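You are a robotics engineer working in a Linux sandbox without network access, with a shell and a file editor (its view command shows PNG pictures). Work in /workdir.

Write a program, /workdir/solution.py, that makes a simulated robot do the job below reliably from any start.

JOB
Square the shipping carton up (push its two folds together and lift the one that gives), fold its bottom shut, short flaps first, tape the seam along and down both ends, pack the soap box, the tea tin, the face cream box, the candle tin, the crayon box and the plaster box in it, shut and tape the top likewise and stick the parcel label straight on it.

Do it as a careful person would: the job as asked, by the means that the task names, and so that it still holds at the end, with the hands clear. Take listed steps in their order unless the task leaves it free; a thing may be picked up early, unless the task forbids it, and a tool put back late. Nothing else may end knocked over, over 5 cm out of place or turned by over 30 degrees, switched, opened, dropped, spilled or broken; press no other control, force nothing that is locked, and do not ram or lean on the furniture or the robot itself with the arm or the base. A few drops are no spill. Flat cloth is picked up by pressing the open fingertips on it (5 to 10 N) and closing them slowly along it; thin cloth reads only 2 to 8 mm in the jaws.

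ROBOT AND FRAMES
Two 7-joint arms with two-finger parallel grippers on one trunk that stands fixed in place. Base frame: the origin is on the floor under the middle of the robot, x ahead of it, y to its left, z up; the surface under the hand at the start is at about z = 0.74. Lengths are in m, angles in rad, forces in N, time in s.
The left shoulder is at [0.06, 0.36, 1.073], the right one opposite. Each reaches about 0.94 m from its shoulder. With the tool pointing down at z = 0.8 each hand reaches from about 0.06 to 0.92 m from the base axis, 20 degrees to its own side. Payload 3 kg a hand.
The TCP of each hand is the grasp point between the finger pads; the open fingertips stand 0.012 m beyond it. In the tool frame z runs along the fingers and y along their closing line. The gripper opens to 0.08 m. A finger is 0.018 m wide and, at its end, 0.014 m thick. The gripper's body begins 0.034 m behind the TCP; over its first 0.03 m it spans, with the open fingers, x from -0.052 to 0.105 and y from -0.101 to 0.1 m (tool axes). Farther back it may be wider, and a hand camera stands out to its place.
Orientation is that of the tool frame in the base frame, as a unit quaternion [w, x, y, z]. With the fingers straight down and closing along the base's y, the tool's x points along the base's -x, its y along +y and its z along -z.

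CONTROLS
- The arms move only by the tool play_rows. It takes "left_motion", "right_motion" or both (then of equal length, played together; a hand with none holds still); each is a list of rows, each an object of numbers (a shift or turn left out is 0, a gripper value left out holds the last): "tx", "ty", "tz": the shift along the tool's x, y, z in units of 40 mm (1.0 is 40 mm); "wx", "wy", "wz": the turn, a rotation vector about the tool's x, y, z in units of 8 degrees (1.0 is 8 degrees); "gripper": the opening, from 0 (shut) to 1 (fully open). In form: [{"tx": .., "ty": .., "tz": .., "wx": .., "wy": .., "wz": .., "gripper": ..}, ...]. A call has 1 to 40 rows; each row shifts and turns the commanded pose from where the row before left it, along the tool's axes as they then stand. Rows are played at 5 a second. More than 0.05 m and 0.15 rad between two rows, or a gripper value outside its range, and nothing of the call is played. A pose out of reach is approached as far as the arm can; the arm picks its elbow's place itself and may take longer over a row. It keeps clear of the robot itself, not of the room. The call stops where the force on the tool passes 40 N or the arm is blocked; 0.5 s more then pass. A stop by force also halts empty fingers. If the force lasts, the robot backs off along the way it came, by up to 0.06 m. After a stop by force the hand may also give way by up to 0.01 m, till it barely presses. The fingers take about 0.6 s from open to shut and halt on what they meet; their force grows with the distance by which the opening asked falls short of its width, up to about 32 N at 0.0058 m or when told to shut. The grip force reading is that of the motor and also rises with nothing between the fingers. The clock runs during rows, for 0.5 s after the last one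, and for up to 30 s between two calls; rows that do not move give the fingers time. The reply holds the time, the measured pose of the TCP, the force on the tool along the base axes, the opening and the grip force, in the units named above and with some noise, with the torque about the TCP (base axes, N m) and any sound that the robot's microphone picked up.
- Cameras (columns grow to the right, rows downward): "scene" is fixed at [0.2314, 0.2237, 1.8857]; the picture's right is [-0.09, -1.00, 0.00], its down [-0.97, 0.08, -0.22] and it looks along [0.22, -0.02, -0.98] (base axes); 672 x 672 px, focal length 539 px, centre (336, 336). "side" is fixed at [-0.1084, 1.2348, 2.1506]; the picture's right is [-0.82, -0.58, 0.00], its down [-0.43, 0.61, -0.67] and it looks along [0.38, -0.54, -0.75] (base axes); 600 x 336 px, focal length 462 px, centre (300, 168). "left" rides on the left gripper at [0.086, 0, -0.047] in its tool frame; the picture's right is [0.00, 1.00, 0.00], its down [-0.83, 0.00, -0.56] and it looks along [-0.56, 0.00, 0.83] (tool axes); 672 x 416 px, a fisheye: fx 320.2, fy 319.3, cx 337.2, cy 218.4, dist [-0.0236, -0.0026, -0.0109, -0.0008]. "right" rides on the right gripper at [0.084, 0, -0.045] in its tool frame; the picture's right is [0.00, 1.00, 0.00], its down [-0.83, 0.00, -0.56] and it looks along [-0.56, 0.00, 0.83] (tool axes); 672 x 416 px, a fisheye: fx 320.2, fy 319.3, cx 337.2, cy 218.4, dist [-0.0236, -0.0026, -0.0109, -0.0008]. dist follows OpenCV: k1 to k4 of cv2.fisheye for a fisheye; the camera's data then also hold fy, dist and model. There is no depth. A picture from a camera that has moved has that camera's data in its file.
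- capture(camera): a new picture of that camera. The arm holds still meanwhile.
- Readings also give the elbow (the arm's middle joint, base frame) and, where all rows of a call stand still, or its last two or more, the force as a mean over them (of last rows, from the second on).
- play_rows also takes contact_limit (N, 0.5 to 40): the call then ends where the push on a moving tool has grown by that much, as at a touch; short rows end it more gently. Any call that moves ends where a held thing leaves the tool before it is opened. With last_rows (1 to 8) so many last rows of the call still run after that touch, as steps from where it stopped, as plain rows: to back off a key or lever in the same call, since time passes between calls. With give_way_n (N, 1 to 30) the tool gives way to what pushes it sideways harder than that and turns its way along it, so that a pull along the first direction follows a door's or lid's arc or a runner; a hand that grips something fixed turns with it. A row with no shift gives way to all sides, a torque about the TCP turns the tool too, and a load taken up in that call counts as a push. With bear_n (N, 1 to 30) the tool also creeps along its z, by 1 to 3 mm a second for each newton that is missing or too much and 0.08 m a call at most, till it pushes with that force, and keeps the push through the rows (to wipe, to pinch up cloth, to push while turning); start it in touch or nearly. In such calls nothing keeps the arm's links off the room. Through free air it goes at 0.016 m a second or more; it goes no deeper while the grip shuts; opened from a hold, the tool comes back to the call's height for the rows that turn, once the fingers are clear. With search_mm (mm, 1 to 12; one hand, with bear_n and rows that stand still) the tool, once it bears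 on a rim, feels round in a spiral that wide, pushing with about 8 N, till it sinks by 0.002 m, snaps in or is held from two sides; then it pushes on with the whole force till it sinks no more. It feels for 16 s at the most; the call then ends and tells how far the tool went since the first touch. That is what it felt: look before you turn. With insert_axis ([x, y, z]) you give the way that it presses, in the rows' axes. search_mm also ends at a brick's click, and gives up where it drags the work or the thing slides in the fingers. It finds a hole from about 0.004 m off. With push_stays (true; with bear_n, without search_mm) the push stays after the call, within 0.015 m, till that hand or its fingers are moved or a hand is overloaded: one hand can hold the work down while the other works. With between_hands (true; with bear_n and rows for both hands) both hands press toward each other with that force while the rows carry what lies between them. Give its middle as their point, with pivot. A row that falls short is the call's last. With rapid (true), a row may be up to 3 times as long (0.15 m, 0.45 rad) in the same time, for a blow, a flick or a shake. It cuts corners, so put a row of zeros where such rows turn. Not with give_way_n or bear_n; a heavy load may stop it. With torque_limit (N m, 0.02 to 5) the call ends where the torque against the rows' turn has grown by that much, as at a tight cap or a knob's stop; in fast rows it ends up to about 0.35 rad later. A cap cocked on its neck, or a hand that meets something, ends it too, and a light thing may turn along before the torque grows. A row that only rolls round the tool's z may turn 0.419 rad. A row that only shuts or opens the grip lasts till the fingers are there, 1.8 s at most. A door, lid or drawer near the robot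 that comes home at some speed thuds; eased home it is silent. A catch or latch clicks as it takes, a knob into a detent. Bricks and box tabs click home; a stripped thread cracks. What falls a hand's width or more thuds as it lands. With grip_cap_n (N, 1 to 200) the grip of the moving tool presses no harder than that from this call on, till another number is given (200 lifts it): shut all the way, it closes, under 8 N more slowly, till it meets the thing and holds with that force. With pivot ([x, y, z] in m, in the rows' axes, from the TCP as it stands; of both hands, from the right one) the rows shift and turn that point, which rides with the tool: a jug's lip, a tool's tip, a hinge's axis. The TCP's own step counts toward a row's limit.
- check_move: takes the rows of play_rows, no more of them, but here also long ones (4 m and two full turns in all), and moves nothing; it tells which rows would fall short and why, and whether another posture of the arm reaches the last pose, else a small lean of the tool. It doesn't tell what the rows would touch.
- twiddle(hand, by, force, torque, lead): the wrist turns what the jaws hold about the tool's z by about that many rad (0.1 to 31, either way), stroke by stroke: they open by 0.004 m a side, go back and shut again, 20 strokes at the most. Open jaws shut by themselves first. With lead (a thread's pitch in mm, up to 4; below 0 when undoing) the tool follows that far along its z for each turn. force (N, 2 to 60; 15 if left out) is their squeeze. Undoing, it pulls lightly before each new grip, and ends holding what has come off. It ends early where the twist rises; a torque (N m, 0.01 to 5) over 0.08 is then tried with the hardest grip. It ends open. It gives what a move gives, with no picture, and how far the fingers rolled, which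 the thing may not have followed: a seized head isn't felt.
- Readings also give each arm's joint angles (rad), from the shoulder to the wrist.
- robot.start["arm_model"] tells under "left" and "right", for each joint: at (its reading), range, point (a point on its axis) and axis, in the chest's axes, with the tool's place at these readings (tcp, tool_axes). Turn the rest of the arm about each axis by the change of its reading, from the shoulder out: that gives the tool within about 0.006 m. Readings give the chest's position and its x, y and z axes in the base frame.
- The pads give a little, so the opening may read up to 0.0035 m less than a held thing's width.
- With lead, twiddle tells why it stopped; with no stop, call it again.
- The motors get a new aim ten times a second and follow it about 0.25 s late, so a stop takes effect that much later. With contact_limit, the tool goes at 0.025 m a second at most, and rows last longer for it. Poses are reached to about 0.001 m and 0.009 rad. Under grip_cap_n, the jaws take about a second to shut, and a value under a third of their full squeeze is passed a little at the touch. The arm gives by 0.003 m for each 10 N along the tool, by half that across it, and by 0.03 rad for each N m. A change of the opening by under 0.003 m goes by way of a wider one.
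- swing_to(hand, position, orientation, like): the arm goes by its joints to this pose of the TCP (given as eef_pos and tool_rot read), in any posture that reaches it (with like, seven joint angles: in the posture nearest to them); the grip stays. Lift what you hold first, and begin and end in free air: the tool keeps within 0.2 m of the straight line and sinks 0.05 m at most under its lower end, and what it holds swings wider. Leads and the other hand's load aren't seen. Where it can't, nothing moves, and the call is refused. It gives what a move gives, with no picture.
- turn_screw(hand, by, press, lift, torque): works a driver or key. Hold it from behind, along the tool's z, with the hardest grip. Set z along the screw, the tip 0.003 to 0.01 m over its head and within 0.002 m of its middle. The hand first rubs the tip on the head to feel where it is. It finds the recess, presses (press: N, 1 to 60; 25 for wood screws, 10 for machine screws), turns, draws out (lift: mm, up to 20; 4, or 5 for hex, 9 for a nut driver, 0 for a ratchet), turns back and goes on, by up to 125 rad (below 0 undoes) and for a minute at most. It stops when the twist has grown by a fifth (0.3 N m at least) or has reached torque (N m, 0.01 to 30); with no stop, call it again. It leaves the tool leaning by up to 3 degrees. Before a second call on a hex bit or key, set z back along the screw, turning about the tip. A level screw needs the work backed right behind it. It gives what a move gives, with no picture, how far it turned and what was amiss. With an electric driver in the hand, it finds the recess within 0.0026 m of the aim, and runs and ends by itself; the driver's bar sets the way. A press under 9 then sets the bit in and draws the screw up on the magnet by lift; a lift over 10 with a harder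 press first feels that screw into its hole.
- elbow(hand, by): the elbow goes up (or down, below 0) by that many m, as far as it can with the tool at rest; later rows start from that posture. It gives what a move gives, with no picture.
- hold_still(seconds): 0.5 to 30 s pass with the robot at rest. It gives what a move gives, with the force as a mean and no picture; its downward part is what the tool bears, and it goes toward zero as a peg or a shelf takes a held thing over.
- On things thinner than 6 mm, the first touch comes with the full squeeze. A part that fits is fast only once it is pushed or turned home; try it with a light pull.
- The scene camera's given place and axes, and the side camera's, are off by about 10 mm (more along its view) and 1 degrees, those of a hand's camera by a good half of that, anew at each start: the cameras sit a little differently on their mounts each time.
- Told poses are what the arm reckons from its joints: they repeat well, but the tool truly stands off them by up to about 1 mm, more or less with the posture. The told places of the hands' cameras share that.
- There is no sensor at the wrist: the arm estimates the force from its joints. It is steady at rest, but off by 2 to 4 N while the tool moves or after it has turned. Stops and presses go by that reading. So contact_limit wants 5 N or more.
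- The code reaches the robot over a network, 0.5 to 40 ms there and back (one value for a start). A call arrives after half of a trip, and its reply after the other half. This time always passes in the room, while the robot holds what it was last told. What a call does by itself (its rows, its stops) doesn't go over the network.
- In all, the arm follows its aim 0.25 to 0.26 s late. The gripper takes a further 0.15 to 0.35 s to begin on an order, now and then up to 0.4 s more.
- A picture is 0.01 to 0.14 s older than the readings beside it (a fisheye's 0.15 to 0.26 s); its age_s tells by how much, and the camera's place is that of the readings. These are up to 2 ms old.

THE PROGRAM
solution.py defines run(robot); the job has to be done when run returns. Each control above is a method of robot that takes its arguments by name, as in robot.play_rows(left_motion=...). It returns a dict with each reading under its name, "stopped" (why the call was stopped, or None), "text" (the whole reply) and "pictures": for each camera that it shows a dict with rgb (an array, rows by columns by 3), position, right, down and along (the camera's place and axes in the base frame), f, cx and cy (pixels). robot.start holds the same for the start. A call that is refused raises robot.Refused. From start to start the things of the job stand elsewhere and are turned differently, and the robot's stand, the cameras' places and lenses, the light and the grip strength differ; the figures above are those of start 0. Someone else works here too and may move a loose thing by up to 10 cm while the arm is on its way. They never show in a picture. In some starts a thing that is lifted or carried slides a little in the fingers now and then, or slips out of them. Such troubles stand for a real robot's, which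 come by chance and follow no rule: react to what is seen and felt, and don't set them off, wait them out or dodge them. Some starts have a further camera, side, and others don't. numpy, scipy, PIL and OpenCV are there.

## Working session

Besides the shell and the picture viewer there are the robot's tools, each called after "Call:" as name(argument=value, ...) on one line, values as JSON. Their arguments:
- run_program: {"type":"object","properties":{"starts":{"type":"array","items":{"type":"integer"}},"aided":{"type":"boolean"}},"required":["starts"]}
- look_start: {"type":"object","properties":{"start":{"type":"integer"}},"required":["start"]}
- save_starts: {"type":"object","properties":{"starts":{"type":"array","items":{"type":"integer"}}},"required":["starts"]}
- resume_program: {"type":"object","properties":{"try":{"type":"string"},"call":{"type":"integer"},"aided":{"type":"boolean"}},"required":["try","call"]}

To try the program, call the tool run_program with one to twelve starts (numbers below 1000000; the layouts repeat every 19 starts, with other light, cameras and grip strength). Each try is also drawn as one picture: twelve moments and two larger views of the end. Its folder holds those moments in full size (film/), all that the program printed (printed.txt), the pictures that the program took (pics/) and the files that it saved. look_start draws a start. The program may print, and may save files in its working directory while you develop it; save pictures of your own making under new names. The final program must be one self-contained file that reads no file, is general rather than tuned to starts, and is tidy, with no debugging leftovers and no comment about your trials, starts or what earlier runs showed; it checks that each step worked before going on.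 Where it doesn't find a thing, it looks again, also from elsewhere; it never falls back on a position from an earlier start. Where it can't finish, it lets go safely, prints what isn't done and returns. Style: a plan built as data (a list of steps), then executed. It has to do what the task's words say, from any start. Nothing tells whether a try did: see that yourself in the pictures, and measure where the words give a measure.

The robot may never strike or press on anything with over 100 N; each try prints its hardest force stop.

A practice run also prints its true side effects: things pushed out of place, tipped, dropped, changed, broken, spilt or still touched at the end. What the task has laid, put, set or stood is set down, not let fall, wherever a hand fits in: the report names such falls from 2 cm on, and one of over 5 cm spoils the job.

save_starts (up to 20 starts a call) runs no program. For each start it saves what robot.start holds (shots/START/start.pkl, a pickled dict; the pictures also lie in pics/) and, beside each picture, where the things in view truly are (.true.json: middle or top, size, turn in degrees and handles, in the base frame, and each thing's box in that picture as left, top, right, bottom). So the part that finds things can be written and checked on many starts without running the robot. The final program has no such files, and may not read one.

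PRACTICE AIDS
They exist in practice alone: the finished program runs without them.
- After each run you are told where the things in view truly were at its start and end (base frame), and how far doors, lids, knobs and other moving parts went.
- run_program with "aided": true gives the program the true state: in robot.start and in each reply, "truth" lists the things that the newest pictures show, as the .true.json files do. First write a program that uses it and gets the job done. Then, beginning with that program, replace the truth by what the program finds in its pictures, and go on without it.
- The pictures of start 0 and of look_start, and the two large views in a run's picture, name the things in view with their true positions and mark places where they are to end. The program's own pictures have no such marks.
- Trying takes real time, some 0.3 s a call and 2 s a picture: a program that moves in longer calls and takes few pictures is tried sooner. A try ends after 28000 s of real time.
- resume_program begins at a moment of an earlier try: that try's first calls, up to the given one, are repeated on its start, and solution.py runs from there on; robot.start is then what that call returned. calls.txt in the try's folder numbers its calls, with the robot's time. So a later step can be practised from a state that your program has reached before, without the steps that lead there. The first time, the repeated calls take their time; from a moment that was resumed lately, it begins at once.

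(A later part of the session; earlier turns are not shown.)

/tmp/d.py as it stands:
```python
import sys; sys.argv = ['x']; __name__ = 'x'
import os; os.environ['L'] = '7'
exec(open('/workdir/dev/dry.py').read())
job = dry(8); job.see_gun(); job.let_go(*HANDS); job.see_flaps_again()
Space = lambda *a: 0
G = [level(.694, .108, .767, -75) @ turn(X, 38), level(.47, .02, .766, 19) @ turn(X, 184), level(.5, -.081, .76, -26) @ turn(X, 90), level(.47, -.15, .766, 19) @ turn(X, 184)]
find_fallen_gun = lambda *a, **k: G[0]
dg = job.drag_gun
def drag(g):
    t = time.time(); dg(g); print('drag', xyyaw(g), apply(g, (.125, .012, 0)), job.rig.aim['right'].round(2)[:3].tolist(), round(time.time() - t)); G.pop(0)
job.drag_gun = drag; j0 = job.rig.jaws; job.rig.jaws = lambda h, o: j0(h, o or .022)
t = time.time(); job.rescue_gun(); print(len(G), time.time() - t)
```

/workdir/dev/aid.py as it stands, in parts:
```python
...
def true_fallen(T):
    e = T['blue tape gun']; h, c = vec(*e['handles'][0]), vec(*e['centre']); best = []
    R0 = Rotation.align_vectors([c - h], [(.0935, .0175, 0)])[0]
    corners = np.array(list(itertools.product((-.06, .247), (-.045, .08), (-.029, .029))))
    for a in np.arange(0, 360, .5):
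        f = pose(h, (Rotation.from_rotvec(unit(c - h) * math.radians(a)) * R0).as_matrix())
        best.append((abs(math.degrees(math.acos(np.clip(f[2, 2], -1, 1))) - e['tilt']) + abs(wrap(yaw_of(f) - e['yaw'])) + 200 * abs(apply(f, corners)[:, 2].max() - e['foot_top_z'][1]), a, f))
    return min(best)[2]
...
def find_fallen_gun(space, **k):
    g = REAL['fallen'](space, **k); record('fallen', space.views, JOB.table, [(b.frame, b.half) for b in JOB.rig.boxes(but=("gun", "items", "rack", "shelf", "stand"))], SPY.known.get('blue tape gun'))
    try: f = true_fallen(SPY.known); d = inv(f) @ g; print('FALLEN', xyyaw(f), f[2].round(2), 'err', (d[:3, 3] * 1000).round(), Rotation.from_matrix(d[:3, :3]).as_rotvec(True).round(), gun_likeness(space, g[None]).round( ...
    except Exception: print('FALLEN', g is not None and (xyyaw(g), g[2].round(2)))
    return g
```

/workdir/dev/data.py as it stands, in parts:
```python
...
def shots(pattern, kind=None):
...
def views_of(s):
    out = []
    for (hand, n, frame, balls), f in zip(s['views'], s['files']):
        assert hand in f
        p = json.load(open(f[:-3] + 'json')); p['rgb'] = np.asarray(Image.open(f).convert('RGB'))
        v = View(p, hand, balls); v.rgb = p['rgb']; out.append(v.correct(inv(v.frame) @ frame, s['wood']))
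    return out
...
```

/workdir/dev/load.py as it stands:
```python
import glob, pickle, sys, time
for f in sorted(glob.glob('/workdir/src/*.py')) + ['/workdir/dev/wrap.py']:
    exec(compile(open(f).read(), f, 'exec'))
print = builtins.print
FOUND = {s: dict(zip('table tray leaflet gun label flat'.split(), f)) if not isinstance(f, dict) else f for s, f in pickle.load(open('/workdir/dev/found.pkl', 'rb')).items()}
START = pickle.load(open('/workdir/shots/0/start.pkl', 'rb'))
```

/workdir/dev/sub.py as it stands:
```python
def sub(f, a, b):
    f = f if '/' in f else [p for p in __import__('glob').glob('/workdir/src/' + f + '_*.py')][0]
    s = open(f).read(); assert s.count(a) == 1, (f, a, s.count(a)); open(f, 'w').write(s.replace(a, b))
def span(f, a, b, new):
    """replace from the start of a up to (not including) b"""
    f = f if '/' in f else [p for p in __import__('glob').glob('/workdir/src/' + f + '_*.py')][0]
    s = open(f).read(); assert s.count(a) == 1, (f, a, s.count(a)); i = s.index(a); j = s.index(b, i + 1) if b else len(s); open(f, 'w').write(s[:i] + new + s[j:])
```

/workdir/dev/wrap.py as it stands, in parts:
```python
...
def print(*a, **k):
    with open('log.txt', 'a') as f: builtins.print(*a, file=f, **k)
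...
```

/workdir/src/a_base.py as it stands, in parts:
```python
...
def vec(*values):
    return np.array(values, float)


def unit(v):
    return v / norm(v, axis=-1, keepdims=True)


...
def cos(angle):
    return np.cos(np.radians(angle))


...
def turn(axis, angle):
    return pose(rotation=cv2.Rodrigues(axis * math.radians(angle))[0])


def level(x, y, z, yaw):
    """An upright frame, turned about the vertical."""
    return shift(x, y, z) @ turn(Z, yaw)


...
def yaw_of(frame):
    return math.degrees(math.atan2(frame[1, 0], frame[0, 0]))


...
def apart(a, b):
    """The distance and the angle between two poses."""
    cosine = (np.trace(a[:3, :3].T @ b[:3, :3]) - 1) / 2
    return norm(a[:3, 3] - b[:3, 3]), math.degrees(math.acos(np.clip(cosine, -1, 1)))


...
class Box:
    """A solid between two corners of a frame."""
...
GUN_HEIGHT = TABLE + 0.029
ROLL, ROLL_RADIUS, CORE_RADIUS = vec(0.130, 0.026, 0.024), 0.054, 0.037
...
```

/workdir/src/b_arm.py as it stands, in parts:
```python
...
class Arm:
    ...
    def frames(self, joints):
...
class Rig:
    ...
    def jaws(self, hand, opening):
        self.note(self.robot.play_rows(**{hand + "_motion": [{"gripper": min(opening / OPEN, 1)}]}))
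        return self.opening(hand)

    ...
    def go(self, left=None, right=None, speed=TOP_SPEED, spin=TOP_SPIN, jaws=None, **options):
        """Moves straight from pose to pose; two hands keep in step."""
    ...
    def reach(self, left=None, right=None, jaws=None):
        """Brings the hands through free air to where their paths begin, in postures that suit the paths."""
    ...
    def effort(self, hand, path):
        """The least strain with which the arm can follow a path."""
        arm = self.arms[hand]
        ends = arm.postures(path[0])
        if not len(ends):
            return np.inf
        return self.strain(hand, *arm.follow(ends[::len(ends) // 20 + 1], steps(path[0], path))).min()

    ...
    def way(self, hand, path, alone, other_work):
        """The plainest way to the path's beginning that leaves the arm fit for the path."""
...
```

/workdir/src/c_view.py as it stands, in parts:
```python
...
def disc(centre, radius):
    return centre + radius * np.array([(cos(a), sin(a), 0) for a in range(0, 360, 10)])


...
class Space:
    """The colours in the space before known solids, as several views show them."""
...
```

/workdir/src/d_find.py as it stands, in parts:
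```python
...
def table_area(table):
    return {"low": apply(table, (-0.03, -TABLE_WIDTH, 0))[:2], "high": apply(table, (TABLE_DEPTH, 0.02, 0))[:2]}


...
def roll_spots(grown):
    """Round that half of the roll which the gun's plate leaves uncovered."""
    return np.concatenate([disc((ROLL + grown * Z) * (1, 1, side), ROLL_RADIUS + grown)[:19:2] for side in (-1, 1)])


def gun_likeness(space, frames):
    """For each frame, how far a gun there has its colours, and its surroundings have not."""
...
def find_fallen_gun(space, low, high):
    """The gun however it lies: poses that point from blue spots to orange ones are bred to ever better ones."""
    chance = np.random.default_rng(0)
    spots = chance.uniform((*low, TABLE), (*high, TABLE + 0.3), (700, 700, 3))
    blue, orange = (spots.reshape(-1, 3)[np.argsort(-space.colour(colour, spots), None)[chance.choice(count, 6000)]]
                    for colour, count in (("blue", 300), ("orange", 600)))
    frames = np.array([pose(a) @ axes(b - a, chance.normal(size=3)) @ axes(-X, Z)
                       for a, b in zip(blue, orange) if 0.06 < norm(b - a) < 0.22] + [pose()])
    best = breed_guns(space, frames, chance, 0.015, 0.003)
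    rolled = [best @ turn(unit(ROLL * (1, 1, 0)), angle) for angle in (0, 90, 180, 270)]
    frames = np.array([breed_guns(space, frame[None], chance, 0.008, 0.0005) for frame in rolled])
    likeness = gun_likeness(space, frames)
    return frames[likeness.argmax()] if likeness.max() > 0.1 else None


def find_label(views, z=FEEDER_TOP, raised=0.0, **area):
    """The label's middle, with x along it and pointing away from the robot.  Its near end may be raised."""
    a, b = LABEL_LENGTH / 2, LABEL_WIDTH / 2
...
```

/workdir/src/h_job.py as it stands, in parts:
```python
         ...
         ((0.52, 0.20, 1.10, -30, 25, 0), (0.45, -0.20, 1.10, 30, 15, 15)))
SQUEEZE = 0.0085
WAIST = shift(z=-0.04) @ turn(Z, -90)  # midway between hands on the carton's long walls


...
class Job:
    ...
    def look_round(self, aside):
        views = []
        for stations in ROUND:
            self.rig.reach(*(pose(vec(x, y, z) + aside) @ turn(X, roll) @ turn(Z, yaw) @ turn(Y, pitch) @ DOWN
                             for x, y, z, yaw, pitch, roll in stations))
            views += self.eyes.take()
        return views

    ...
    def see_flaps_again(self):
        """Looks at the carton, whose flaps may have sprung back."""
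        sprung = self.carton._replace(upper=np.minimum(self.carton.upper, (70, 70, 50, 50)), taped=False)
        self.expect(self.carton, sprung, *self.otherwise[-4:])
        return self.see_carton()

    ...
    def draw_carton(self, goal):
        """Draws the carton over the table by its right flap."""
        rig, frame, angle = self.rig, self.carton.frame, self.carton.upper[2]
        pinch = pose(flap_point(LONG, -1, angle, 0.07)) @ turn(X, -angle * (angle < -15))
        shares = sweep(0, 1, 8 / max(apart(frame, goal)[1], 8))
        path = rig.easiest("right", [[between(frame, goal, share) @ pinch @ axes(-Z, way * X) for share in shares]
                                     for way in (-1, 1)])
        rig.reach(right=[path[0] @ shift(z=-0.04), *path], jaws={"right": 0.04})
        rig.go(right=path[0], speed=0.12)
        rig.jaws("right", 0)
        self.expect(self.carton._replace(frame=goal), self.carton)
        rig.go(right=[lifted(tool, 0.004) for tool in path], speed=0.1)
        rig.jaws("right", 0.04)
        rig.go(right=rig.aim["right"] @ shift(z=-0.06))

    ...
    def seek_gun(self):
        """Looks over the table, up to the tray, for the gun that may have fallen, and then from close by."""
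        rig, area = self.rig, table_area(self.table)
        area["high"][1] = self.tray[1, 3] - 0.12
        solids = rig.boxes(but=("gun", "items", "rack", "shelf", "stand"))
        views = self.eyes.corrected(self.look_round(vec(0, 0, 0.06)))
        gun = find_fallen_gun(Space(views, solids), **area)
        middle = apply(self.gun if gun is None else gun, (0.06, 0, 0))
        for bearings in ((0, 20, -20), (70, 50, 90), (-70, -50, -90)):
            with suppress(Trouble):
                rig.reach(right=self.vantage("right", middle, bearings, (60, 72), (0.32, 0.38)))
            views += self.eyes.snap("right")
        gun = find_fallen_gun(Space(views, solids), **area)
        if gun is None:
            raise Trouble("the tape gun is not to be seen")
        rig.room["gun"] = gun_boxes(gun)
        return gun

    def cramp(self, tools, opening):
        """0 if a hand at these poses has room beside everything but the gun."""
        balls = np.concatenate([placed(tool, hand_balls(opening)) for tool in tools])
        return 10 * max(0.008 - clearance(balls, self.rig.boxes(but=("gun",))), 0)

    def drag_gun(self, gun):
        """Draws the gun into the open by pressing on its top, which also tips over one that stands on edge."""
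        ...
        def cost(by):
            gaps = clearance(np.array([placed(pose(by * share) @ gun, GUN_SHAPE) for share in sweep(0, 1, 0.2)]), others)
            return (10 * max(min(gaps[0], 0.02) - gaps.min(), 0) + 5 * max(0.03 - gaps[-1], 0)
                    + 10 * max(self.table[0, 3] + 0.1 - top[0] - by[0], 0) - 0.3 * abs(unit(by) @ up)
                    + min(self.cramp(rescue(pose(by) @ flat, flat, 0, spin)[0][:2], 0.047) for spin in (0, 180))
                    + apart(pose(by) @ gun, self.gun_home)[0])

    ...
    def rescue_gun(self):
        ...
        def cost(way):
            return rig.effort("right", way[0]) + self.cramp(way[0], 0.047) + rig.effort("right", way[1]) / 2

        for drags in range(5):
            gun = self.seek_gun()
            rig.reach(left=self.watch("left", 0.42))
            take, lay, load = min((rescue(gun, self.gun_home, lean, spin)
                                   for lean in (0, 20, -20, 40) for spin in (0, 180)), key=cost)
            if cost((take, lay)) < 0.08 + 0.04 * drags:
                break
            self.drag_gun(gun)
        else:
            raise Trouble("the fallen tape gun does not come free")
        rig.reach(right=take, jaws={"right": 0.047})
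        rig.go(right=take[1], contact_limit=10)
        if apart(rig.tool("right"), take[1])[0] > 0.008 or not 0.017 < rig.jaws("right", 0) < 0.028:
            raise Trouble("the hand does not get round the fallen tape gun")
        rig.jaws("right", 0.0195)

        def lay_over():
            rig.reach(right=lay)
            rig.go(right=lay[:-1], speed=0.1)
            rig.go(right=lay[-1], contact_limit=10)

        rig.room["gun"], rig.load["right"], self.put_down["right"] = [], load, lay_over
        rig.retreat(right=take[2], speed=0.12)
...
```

```bash
cd /workdir && ./build && cat > /tmp/f.py <<'E'
exec(open('/workdir/dev/data.py').read())
import time
half = roll_spots
def full(grown):
    return np.concatenate([disc((ROLL + grown * Z) * (1, 1, side), ROLL_RADIUS + grown)[:(36 if side > 0 else 19):2] for side in (-1, 1)])
def full2(grown):
    return np.concatenate([disc((ROLL + grown * Z) * (1, 1, side), ROLL_RADIUS + grown)[::3] for side in (-1, 1)])
import sys
for s in shots(sys.argv[1], 'fallen'):
    if len(s['views']) < 12: continue
    table, solids, tr = s['args']
    try: T = true_fallen(tr)
    except Exception as e: print(s['name'], 'no truth', e); continue
    sp = Space(views_of(s), [Box(f, -h, h) for f, h in solids]); area = table_area(table); area['high'][1] = .35
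    out = []
    for roll_spots in (half, full, full2):
        g = find_fallen_gun(sp, **area); d = apart(g, T); out.append(f'{d[0]*1e3:.0f}/{d[1]:.0f}')
    print(s['name'], T[2, :].round(2), out, flush=True)
E
(timeout 550 python3 /tmp/f.py '068_start5[01]' > /tmp/o1 2>&1 &) ; timeout 550 python3 /tmp/f.py '068_start5[23]'; sleep 5; cat /tmp/o1; grep -n "def true_fallen" -A12 dev/aid.py
```

```text
2421 solution.py
068_52:20 step 8 no truth 'blue tape gun'
068_52:22 step 8 no truth 'blue tape gun'
068_52:25 step 8 no truth 'blue tape gun'
068_52:36 step 9 no truth 'blue tape gun'
068_52:38 step 9 no truth 'blue tape gun'
068_52:40 step 9 no truth 'blue tape gun'
068_52:42 step 9 no truth 'blue tape gun'
068_52:45 step 9 no truth 'blue tape gun'
068_52:48 step 9 no truth 'blue tape gun'
068_53:21 step 8 no truth 'blue tape gun'
068_53:24 step 8 no truth 'blue tape gun'
068_53:26 step 8 no truth 'blue tape gun'
068_53:28 step 8 no truth 'blue tape gun'
068_53:30 step 8 no truth 'blue tape gun'
068_53:33 step 8 no truth 'blue tape gun'
068_50:20 step 8 no truth 'blue tape gun'
068_50:30 step 9 no truth 'blue tape gun'
068_50:32 step 9 no truth 'blue tape gun'
068_50:34 step 9 no truth 'blue tape gun'
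068_51:33 step 13 no truth 'blue tape gun'
068_51:35 step 13 no truth 'blue tape gun'
86:def true_fallen(T):
87-    e = T['blue tape gun']; h, c = vec(*e['handles'][0]), vec(*e['centre']); best = []
88-    R0 = Rotation.align_vectors([c - h], [(.0935, .0175, 0)])[0]
89-    corners = np.array(list(itertools.product((-.06, .247), (-.045, .08), (-.029, .029))))
90-    for a in np.arange(0, 360, .5):
91-        f = pose(h, (Rotation.from_rotvec(unit(c - h) * math.radians(a)) * R0).as_matrix())
92-        best.append((abs(math.degrees(math.acos(np.clip(f[2, 2], -1, 1))) - e['tilt']) + abs(wrap(yaw_of(f) - e['yaw'])) + 200 * abs(apply(f, corners)[:, 2].max() - e['foot_top_z'][1]), a, f))
93-    return min(best)[2]
94-#END
95-REAL['fallen'] = find_fallen_gun
96-def find_fallen_gun(space, **k):
97-    g = REAL['fallen'](space, **k); record('fallen', space.views, JOB.table, [(b.frame, b.half) for b in JOB.rig.boxes(but=("gun", "items", "rack", "shelf", "stand"))], SPY.known.get('blue tape gun'))
98-    try: f = true_fallen(SPY.known); d = inv(f) @ g; print('FALLEN', xyyaw(f), f[2].round(2), 'err', (d[:3, 3] * 1000).round(), Rotation.from_matrix(d[:3, :3]).as_rotvec(True).round(), gun_likeness(space, g[None]).round(2))
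```

```bash
cd /workdir && sed -i "s/true_fallen(tr)/true_fallen({'blue tape gun': tr})/; s/= .35$/= .3/" /tmp/f.py; (OMP_NUM_THREADS=1 timeout 550 python3 /tmp/f.py '068_start5[03]' > /tmp/o1 2>&1 &) ; time OMP_NUM_THREADS=1 timeout 550 python3 /tmp/f.py '068_start5[12]'; sleep 5; cat /tmp/o1
```

```text
068_51:33 step 13 [-0.    0.    1.    0.77] ['8/2', '8/3', '8/3']
068_51:35 step 13 [-0.    0.    1.    0.77] ['5/2', '5/1', '8/2']
068_52:20 step 8 [ 0.07 -0.02 -1.    0.76] ['8/9', '10/12', '12/11']
068_52:22 step 8 [ 0.07 -0.02 -1.    0.76] ['2/7', '7/14', '8/14']
068_52:25 step 8 [ 0.07 -0.02 -1.    0.76] ['7/14', '7/13', '7/16']
068_52:36 step 9 [ 0.07 -0.02 -1.    0.76] ['4/30', '11/4', '4/25']
068_52:38 step 9 [ 0.07 -0.02 -1.    0.76] ['9/3', '9/4', '8/3']
068_52:40 step 9 [ 0.07 -0.02 -1.    0.76] ['8/3', '11/5', '10/4']
068_52:42 step 9 [ 0.07 -0.02 -1.    0.76] ['10/3', '10/4', '10/3']
068_50:20 step 8 [-0.    0.    1.    0.77] ['2/14', '2/15', '9/17']
068_50:30 step 9 [ 0.07 -0.02 -1.    0.76] ['4/25', '6/8', '5/24']
068_50:32 step 9 [ 0.07 -0.02 -1.    0.76] ['9/3', '4/4', '3/2']
068_50:34 step 9 [-0.    0.   -1.    0.77] ['4/10', '4/10', '5/11']
068_53:21 step 8 [ 0.36 -0.93  0.    0.77] ['8/176', '5/5', '8/5']
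068_53:24 step 8 [ 0.36 -0.93 -0.    0.77] ['6/174', '4/4', '6/5']
068_53:26 step 8 [ 0.36 -0.93  0.    0.77] ['7/174', '8/19', '5/15']
068_53:28 step 8 [ 0.36 -0.93  0.    0.77] ['10/167', '6/17', '4/15']
068_53:30 step 8 [-0.43 -0.9   0.    0.87] ['7/24', '4/29', '3/12']Traceback (most recent call last):
  File "/tmp/f.py", line 17, in <module>
    g = find_fallen_gun(sp, **area); d = apart(g, T); out.append(f'{d[0]*1e3:.0f}/{d[1]:.0f}')
                                         ~~~~~^^^^^^
  File "/workdir/src/a_base.py", line 93, in apart
    cosine = (np.trace(a[:3, :3].T @ b[:3, :3]) - 1) / 2
                       ~^^^^^^^^
TypeError: 'NoneType' object is not subscriptable

real	2m58.344s
user	2m55.204s
sys	0m0.992s
```

```bash
cd /workdir && cat > /tmp/e.py <<'E'
exec(open('/workdir/dev/sub.py').read())
sub('d', '''    """Round that half of the roll which the gun's plate leaves uncovered."""
    return np.concatenate([disc((ROLL + grown * Z) * (1, 1, side), ROLL_RADIUS + grown)[:19:2] for side in (-1, 1)])
''', '''    """Round the roll's upper face, and round that half of its lower face which the gun's plate leaves uncovered."""
    upper, lower = (disc((ROLL + grown * Z) * (1, 1, side), ROLL_RADIUS + grown) for side in (1, -1))
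    return np.concatenate([upper[::2], lower[:19:2]])
''')
sub('d', '''    likeness = gun_likeness(space, frames)
    return frames[likeness.argmax()] if likeness.max() > 0.1 else None
''', '''    likeness = gun_likeness(space, frames)
    gun = frames[likeness.argmax()]
    if abs(gun[2, 2]) > cos(20) and gun[2, 3] < GUN_HEIGHT + 0.011:
        gun = level(*gun[:2, 3], GUN_HEIGHT - 0.005 * (gun[2, 2] < 0), yaw_of(gun)) @ turn(X, 180 * (gun[2, 2] < 0))
    return gun if likeness.max() > 0.1 else None
''')
sub('h', 'self.look_round(vec(0, 0, 0.06))', 'self.look_round(vec(0, 0, 0.03))')
sub('h', '''            return rig.effort("right", way[0]) + self.cramp(way[0], 0.047) + rig.effort("right", way[1]) / 2
''', '''            return (rig.effort("right", way[0]) + self.cramp(way[0], 0.047) + rig.effort("right", way[1]) / 2
                    + min(rig.effort("right", way[0] + way[1]), 0.03))
''')
sub('h', '''< 0.08 + 0.04 * drags:
                break
            self.drag_gun(gun)
''', '''< 0.11 + 0.04 * drags:
                break
            self.drag_gun(gun)
            self.see_flaps_again()
''')
sub('h', '''        rig.reach(right=take, jaws={"right": 0.047})
''', '''        rig.reach(right=take + lay if rig.effort("right", take + lay) < 0.08 else take, jaws={"right": 0.047})
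''')
sub('h', '''            rig.reach(right=lay)
            rig.go(right=lay[:-1], speed=0.1)
''', '''            rig.jaws("right", 0)
            rig.reach(right=lay)
            rig.jaws("right", LIGHT_HOLD)
            rig.go(right=lay[:-1], speed=0.1)
''')
sub('h', 'rig.jaws("right", 0.0195)', 'rig.jaws("right", LIGHT_HOLD)')
sub('h', 'SQUEEZE = 0.0085\n', 'SQUEEZE = 0.0085\nLIGHT_HOLD = 0.0195  # an opening at which the tape gun can swing in the fingers\n')
sub('h', '- 0.3 * abs(unit(by) @ up)', '- 1.5 * (unit(by) @ up) ** 2')
E
python3 /tmp/e.py && ./build && timeout 500 python3 /tmp/d.py | tail -6; sed -n 193,435p src/h_job.py
```

```text
2430 solution.py
8 total t=142 swings=5 calls=78 edge 0.35 work (0.436,0.139,8)
drag (0.694,0.108,-75) [ 0.7355 -0.0103  0.7744] [[-1.0, -0.0, 0.0, 0.66], [0.0, 1.0, -0.0, -0.14], [0.0, 0.0, -1.0, 0.85]] 0
drag (0.470,0.020,19) [0.5921 0.0494 0.7652] [[0.0, 1.0, 0.0, 0.59], [0.87, -0.0, 0.5, -0.11], [0.5, -0.0, -0.87, 0.83]] 0
drag (0.500,-0.081,-26) [ 0.6123 -0.1358  0.772 ] [[-0.5, 0.87, 0.0, 0.58], [0.87, 0.5, -0.0, -0.19], [0.0, -0.0, -1.0, 0.87]] 0
1 19.004351377487183

    def see_flat(self):
        middle = self.flat @ shift(WIDTH / 2)
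        self.flat = self.locate("flat carton", lambda views: find_flat(views, **around(middle, 0.36)), middle, *HANDS)
        return self.flat

    def lay_out(self):
        """Slides the flat carton to where both hands have room at its folds."""
        rig = self.rig
        if self.carton and self.carton.skew < 75:
            return
        self.carton, rig.room["carton"] = None, []
        border = border_balls(oblong(-0.122, -0.138, 0.292, 0.138, 0.01))
        needed = np.concatenate([border, hands_at(stop_pose(-0.01), raise_pose(2, 0, -0.01))])
        middle = shift(WIDTH / 2)

        def scraping(spot):
            way = [placed(between(self.flat @ middle, spot, share) @ inv(middle), border) for share in sweep(0, 1, 0.1)]
            gaps = clearance(np.array(way), rig.boxes(but=("table", "carton", "stand")))
            overhang = self.table[0, 3] - apply(spot, (-0.205, -0.07, 0))[0]
            return 15 * max(min(gaps[0], 0.012) - gaps.min(), overhang, 0) + (yaw_of(spot) + 90) ** 2 / 4000

        spot = self.free_spot(placed(inv(middle), needed), self.flat @ middle, range(-110, -64, 5), 0.12, scraping)

        def hands(*stations):
            return {hand: [lifted(drag_pose(hand, between(self.flat @ middle, spot, share) @ inv(middle)), z)
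                           for share, z in stations] for hand in HANDS}

        rig.reach(**hands((0, 0.2)), jaws=dict.fromkeys(HANDS, 0.004))
        self.see_flat()
        slide = [(share, -0.004) for share in sweep(0, 1, 1 / (1 + apart(self.flat, spot)[1] // 10))]
        rig.reach(**hands((0, 0.012), *slide))
        rig.go(**hands(slide[0]), speed=0.025)
        rig.go(**hands(*slide), speed=0.05)
        rig.rise(*HANDS)
        self.flat = spot @ inv(middle)
        rig.reach(self.flat @ shift(0.03, 0, 0.22) @ stop_pose(0),
                  self.flat @ shift(-0.02, -0.05, 0.22) @ raise_pose(2, 0), jaws={"left": 0.03, "right": OPEN})
        if apart(self.see_flat() @ middle, spot)[0] > 0.02:
            raise Trouble("the flat carton has not followed the hands")

    def square(self):
        """Pushes the folds together, lifts the right one, and bends the creases past square."""
        rig, flat, angle = self.rig, self.flat, 12

        def arc(start, end):
            return [flat @ raise_pose(a) for a in sweep(start, end, 5)]

        if self.carton is None:
            left, right = flat @ stop_pose(-0.01), flat @ raise_pose(2, 0.0005, -0.01)
        elif abs(self.carton.skew) > 12:
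            angle = 90 - self.carton.skew
            flat = self.carton.frame @ inv(Carton.lying(shift(drift(angle)), angle).frame)
            flat[2, 3] = TABLE
            left, right = flat @ stop_pose(-0.01), flat @ raise_pose(angle, press=-0.012)
        else:
            return
        rig.room["carton"] = []
        rig.reach([lifted(left, 0.17 if self.carton else 0.03), left], [lifted(right, 0.03), right, *arc(angle, 135)],
                  jaws={"left": 0.03, "right": OPEN})
        rig.go(lifted(left, 0.012), lifted(right, 0.006), speed=0.08)
        for lift in (0.0005, 0.0012, 0.0019):  # higher, if the fingertips catch on the table
            if rig.go(lifted(np.array([left, flat @ stop_pose(0.008)]), lift),
                      [right, right if self.carton else flat @ raise_pose(2, 0.0005)], speed=0.01, contact_limit=JOLT):
                break
        if self.carton is None:
            rig.go(right=[flat @ raise_pose(a, 0.0005) for a in (5, 8, 12, 16, 20, 25, 30, 35, 40)], speed=0.04)
            rig.wait(1)
            rig.go(right=[flat @ raise_pose(*at) for at in ((30, 0.001, -0.002), (20, 0.003, -0.008),
                                                            (12, 0.007, -0.012))], speed=0.08)
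        self.expect(Carton.lying(flat @ shift(0.045), 88), *(Carton.lying(flat, a) for a in (68, 48, 28, 4)))
        rig.go(right=arc(angle, 90), speed=0.08)
        rig.retreat(left=[flat @ shift(-x, 0, z) @ stop_pose(0) for x, z in ((0.02, 0.02), (0.05, 0.1))])
        rig.reach(left=flat @ shift(-0.07, 0.07, 0.21) @ stop_pose(0))
        rig.go(right=arc(95, 135), speed=0.08)
        rig.wait(4)
        rig.go(right=arc(130, 85) + [flat @ shift(0.02, 0, 0.05) @ raise_pose(85, 0)], speed=0.12)
        if abs(self.see_carton().skew) > 12:
            raise Trouble("the carton is not square")

    def tumble(self, start, end, half, first, last, rename=lambda carton: carton):
        """Both hands squeeze the carton, lift it, and roll it by swinging from the first angle to the last.

        start and end are level frames midway between the hands, with x toward the right hand.
        """
        rig, before = self.rig, self.carton
        after = rename(before._replace(frame=end @ turn(X, last - first) @ inv(start) @ before.frame))
        high = [lifted(frame, 0.005 if first == last else TABLE + 0.21 - frame[2, 3]) for frame in (start, end)]
        carry = [(between(*high, share), -SQUEEZE, first + (last - first) * share) for share in sweep(0, 1, 1 / 12)]

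        def hands(*stations):
            return {hand: [frame @ squeeze_pose(side, half + gap, angle) for frame, gap, angle in stations]
                    for hand, side in zip(HANDS, (-1, 1))}

        def squeeze():
            return (rig.force("right") - rig.force("left")) @ start[:3, 0] / 2

        def set_down(frame, angle, *by_way_of):
            rig.go(**hands(*by_way_of, (lifted(frame, 0.02), -SQUEEZE, angle)), speed=0.2)
            rig.go(**hands((frame, -SQUEEZE, angle), (frame, 0.006, angle)), speed=0.04)
            rig.go(**hands((lifted(frame, 0.01), 0.025, angle), (lifted(frame, 0.07), 0.06, angle)))

        def carry_on():
            done = np.argmin([norm(rig.aim["left"] - tool) for tool in hands(*carry)["left"]])
            set_down(*((end, last, *carry[done:]) if done else (start, first)))

        rig.reach(**hands((lifted(start, 0.04), 0.04, first), (start, 0, first), *carry, (end, 0.02, last)),
                  jaws=dict.fromkeys(HANDS, 0.03))
        rig.go(**hands((start, 0.012, first)), speed=0.15)
        idle = squeeze()
        rig.go(**hands((start, -SQUEEZE, first)), speed=0.03)
        if squeeze() - idle < 6:
            raise Trouble("the carton is not between the hands")
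        self.expect(after, before)
        self.put_down["left"] = carry_on
        set_down(end, last, *carry)
        del self.put_down["left"]
        if apart(self.see_carton().frame, after.frame)[1] > 45:
            raise Trouble("the carton has not turned over")

    def tumbling_spot(self, half, *grips):
        """Room to turn the carton, and for the hands at these heights and angles."""
        hands = [shift(z=z) @ squeeze_pose(side, half + 0.02, angle) for z, angle in grips for side in (-1, 1)]
        return self.free_spot(np.concatenate([hands_at(*hands), beads((0, 0, 0.01), (0, 0, 0.27), 0.15)]),
                              level(*self.work_spot()[:3, 3], -90), range(-105, -69, 5), 0.11)

    def upturn(self):
        """Stands the carton on its top flaps."""
        frame, half, height = self.carton.frame, LENGTH / 2 + CARD, LONG.length + HEIGHT / 2 + 0.001
        if frame[2, 2] < 0.5:
            # Named the other way round, it will be turned clockwise, so that its dragging flaps keep it square.
            self.tumble(level(*apply(frame, (0, 0, -HEIGHT / 2)), yaw_of(frame)),
                        lifted(self.tumbling_spot(half, (height, -60)), height), half, 30, -60,
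                        lambda carton: carton._replace(frame=carton.frame @ turn(Z, 180)))

    def draw_carton(self, goal):
        """Draws the carton over the table by its right flap."""
        rig, frame, angle = self.rig, self.carton.frame, self.carton.upper[2]
        pinch = pose(flap_point(LONG, -1, angle, 0.07)) @ turn(X, -angle * (angle < -15))
        shares = sweep(0, 1, 8 / max(apart(frame, goal)[1], 8))
        path = rig.easiest("right", [[between(frame, goal, share) @ pinch @ axes(-Z, way * X) for share in shares]
                                     for way in (-1, 1)])
        rig.reach(right=[path[0] @ shift(z=-0.04), *path], jaws={"right": 0.04})
        rig.go(right=path[0], speed=0.12)
        rig.jaws("right", 0)
        self.expect(self.carton._replace(frame=goal), self.carton)
        rig.go(right=[lifted(tool, 0.004) for tool in path], speed=0.1)
        rig.jaws("right", 0.04)
        rig.go(right=rig.aim["right"] @ shift(z=-0.06))

    def bring(self):
        """Takes the carton to the work spot: by a flap or, once the flaps are folded, between both hands."""
        goal = self.carton_home = lifted(self.work_spot(), self.carton.frame[2, 3] - TABLE)
        for _ in range(4):
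            if not self.astray(0.012, 3):
                return
            if self.carton.upper[2] > 30:
                self.tumble(self.carton.frame @ WAIST, goal @ WAIST, WIDTH / 2 + CARD, -15, -15)
            else:
                self.draw_carton(goal)
                self.see_carton()
        if self.astray():
            raise Trouble("the carton does not follow to the work spot")

    def turn_upright(self):
        """Two quarter turns, end over end."""
        half, on_end, upright = WIDTH / 2 + CARD, LENGTH / 2 + CARD + 0.001, 0.075
        self.carton_home = None
        spot = self.tumbling_spot(half, (on_end + 0.015, -62), (upright, 28))
        if self.carton.taped and self.carton.frame[2, 2] > 0.5:
            self.tumble(self.carton.frame @ WAIST, lifted(spot, on_end), half, -60, 30)
        if self.carton.taped:
            frame = self.carton.frame
            self.tumble(level(*apply(frame, (0.015, 0, -upright)), yaw_of(frame @ turn(Z, -90))),
                        lifted(spot, upright + CARD), half, -62, 28,
                        lambda carton: Carton(carton.frame @ shift(z=-HEIGHT) @ turn(Y, 180), 0, lower=(90,) * 4))

    # ------------------------------------------------------------------------ flaps

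    def bend(self, flaps, angle, sway=0.0):
        """Creases a pair of flaps to this angle, from which they spring about half way back.

        Swaying to and fro on the table lets a carton that is out of square give way to them.
        """
        rig, carton, inward, paths = self.rig, self.carton, angle >= 0, {}
        far_hand = "right" if flaps is SHORT and apply(carton.frame, 0.2 * X)[1] < 0.03 else "left"
        upper = list(carton.upper)
        for hand in HANDS:
            side = 1 if hand == far_hand else -1
            k = flaps.first + (side > 0)
            arc = [carton.frame @ bend_pose(hand, flaps, side, a, inward)
                   for a in np.linspace(upper[k], angle, 31 if sway else abs(angle) // 12 + 4)]
            beside = pose(carton.frame[:3, :3] @ flaps.out * side * (0.016 if inward else -0.012)) @ arc[0]
            back = [arc[round(share * (len(arc) - 1))] for share in (0.85, 0.7, 0.5)]
            arc = [pose(carton.frame[:3, 1] * sway * sin(60 * n) * (n > 6)) @ tool for n, tool in enumerate(arc)]
            paths[hand] = [lifted(beside, 0.045), beside, *arc], [*back, lifted(back[-1], 0.08)]
            upper[k] = (upper[k] + angle) / 2
        rig.reach(**{hand: there for hand, (there, _) in paths.items()}, jaws=dict.fromkeys(HANDS, OPEN))
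        rig.go(**{hand: there[1:] for hand, (there, _) in paths.items()}, speed=0.12)
        rig.wait(1)
        rig.go(**{hand: back for hand, (_, back) in paths.items()}, speed=0.15)
        self.expect(carton._replace(upper=upper))
        return self.see_carton().upper[flaps.first:flaps.first + 2]

    def spread(self, flaps):
        if max(self.bend(flaps, -92)) > -30:
            raise Trouble("a flap is still in the way")

    def gather(self, flaps, angle):
        if min(self.bend(flaps, angle)) < angle - 40:
            raise Trouble("a flap still stands out")

    def fold_short(self, angle):
        if min(self.bend(SHORT, angle, 0.011 if abs(self.carton.skew) > 1.5 else 0)) < 45:
            raise Trouble("a short flap is still open")

    def fold_long(self):
        """Pins the short flaps and folds the long ones over them; the left hand stays on these."""
        rig, frame = self.rig, self.carton.frame
        right, left = self.carton.upper[2:]
        push = [frame @ push_pose(angle) for angle in sweep(right, max(right, 45), 8)]
        ready = push[0] @ shift(z=-0.018)
        flatten = [frame @ push_pose(angle) for angle in (52, 60, 70, 80, 94) if angle > right]
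        work = [ready @ shift(z=-0.03), *push, flatten[0]]
        if max(right, left) < 35:
            over, near, pin, *away = (frame @ shift(0, y, z) @ pin_pose()
                                      for y, z in ((-0.01, 0.11), (-0.01, 0.03), (0, 0), (0.01, 0.03), (0.03, 0.12)))
            rig.reach([over, pin], work, jaws={"left": OPEN, "right": 0})
            rig.go([near, pin], ready, speed=0.1)
            rig.go(right=push, speed=0.08)
            rig.retreat(left=away)
        else:
            rig.reach(right=work, jaws={"right": 0})
            rig.go(right=push, speed=0.04)
        rig.go(right=flatten, speed=0.08)
        self.expect(self.carton._replace(upper=(90, 90, 90, left)))
        hold = [frame @ hold_pose(angle) for angle in sweep(min(left, 70), 90, 10)]
        beside = hold[0] @ shift(0, 0.015)
        rig.reach(left=[lifted(beside, 0.05), *hold], jaws={"left": 0.06})
        rig.go(left=[beside, *hold[:-1]], speed=0.1)
        rig.bear("left", hold[-1], 16)
        rig.go(right=frame @ shift(0.01, -0.05, 0.07) @ push_pose(92))
        self.expect(self.carton._replace(upper=(90,) * 4))
```

```bash
cd /workdir && ./build dev/wrap.py dev/aid.py dev/exe.py
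```

```text
2603 solution.py
```

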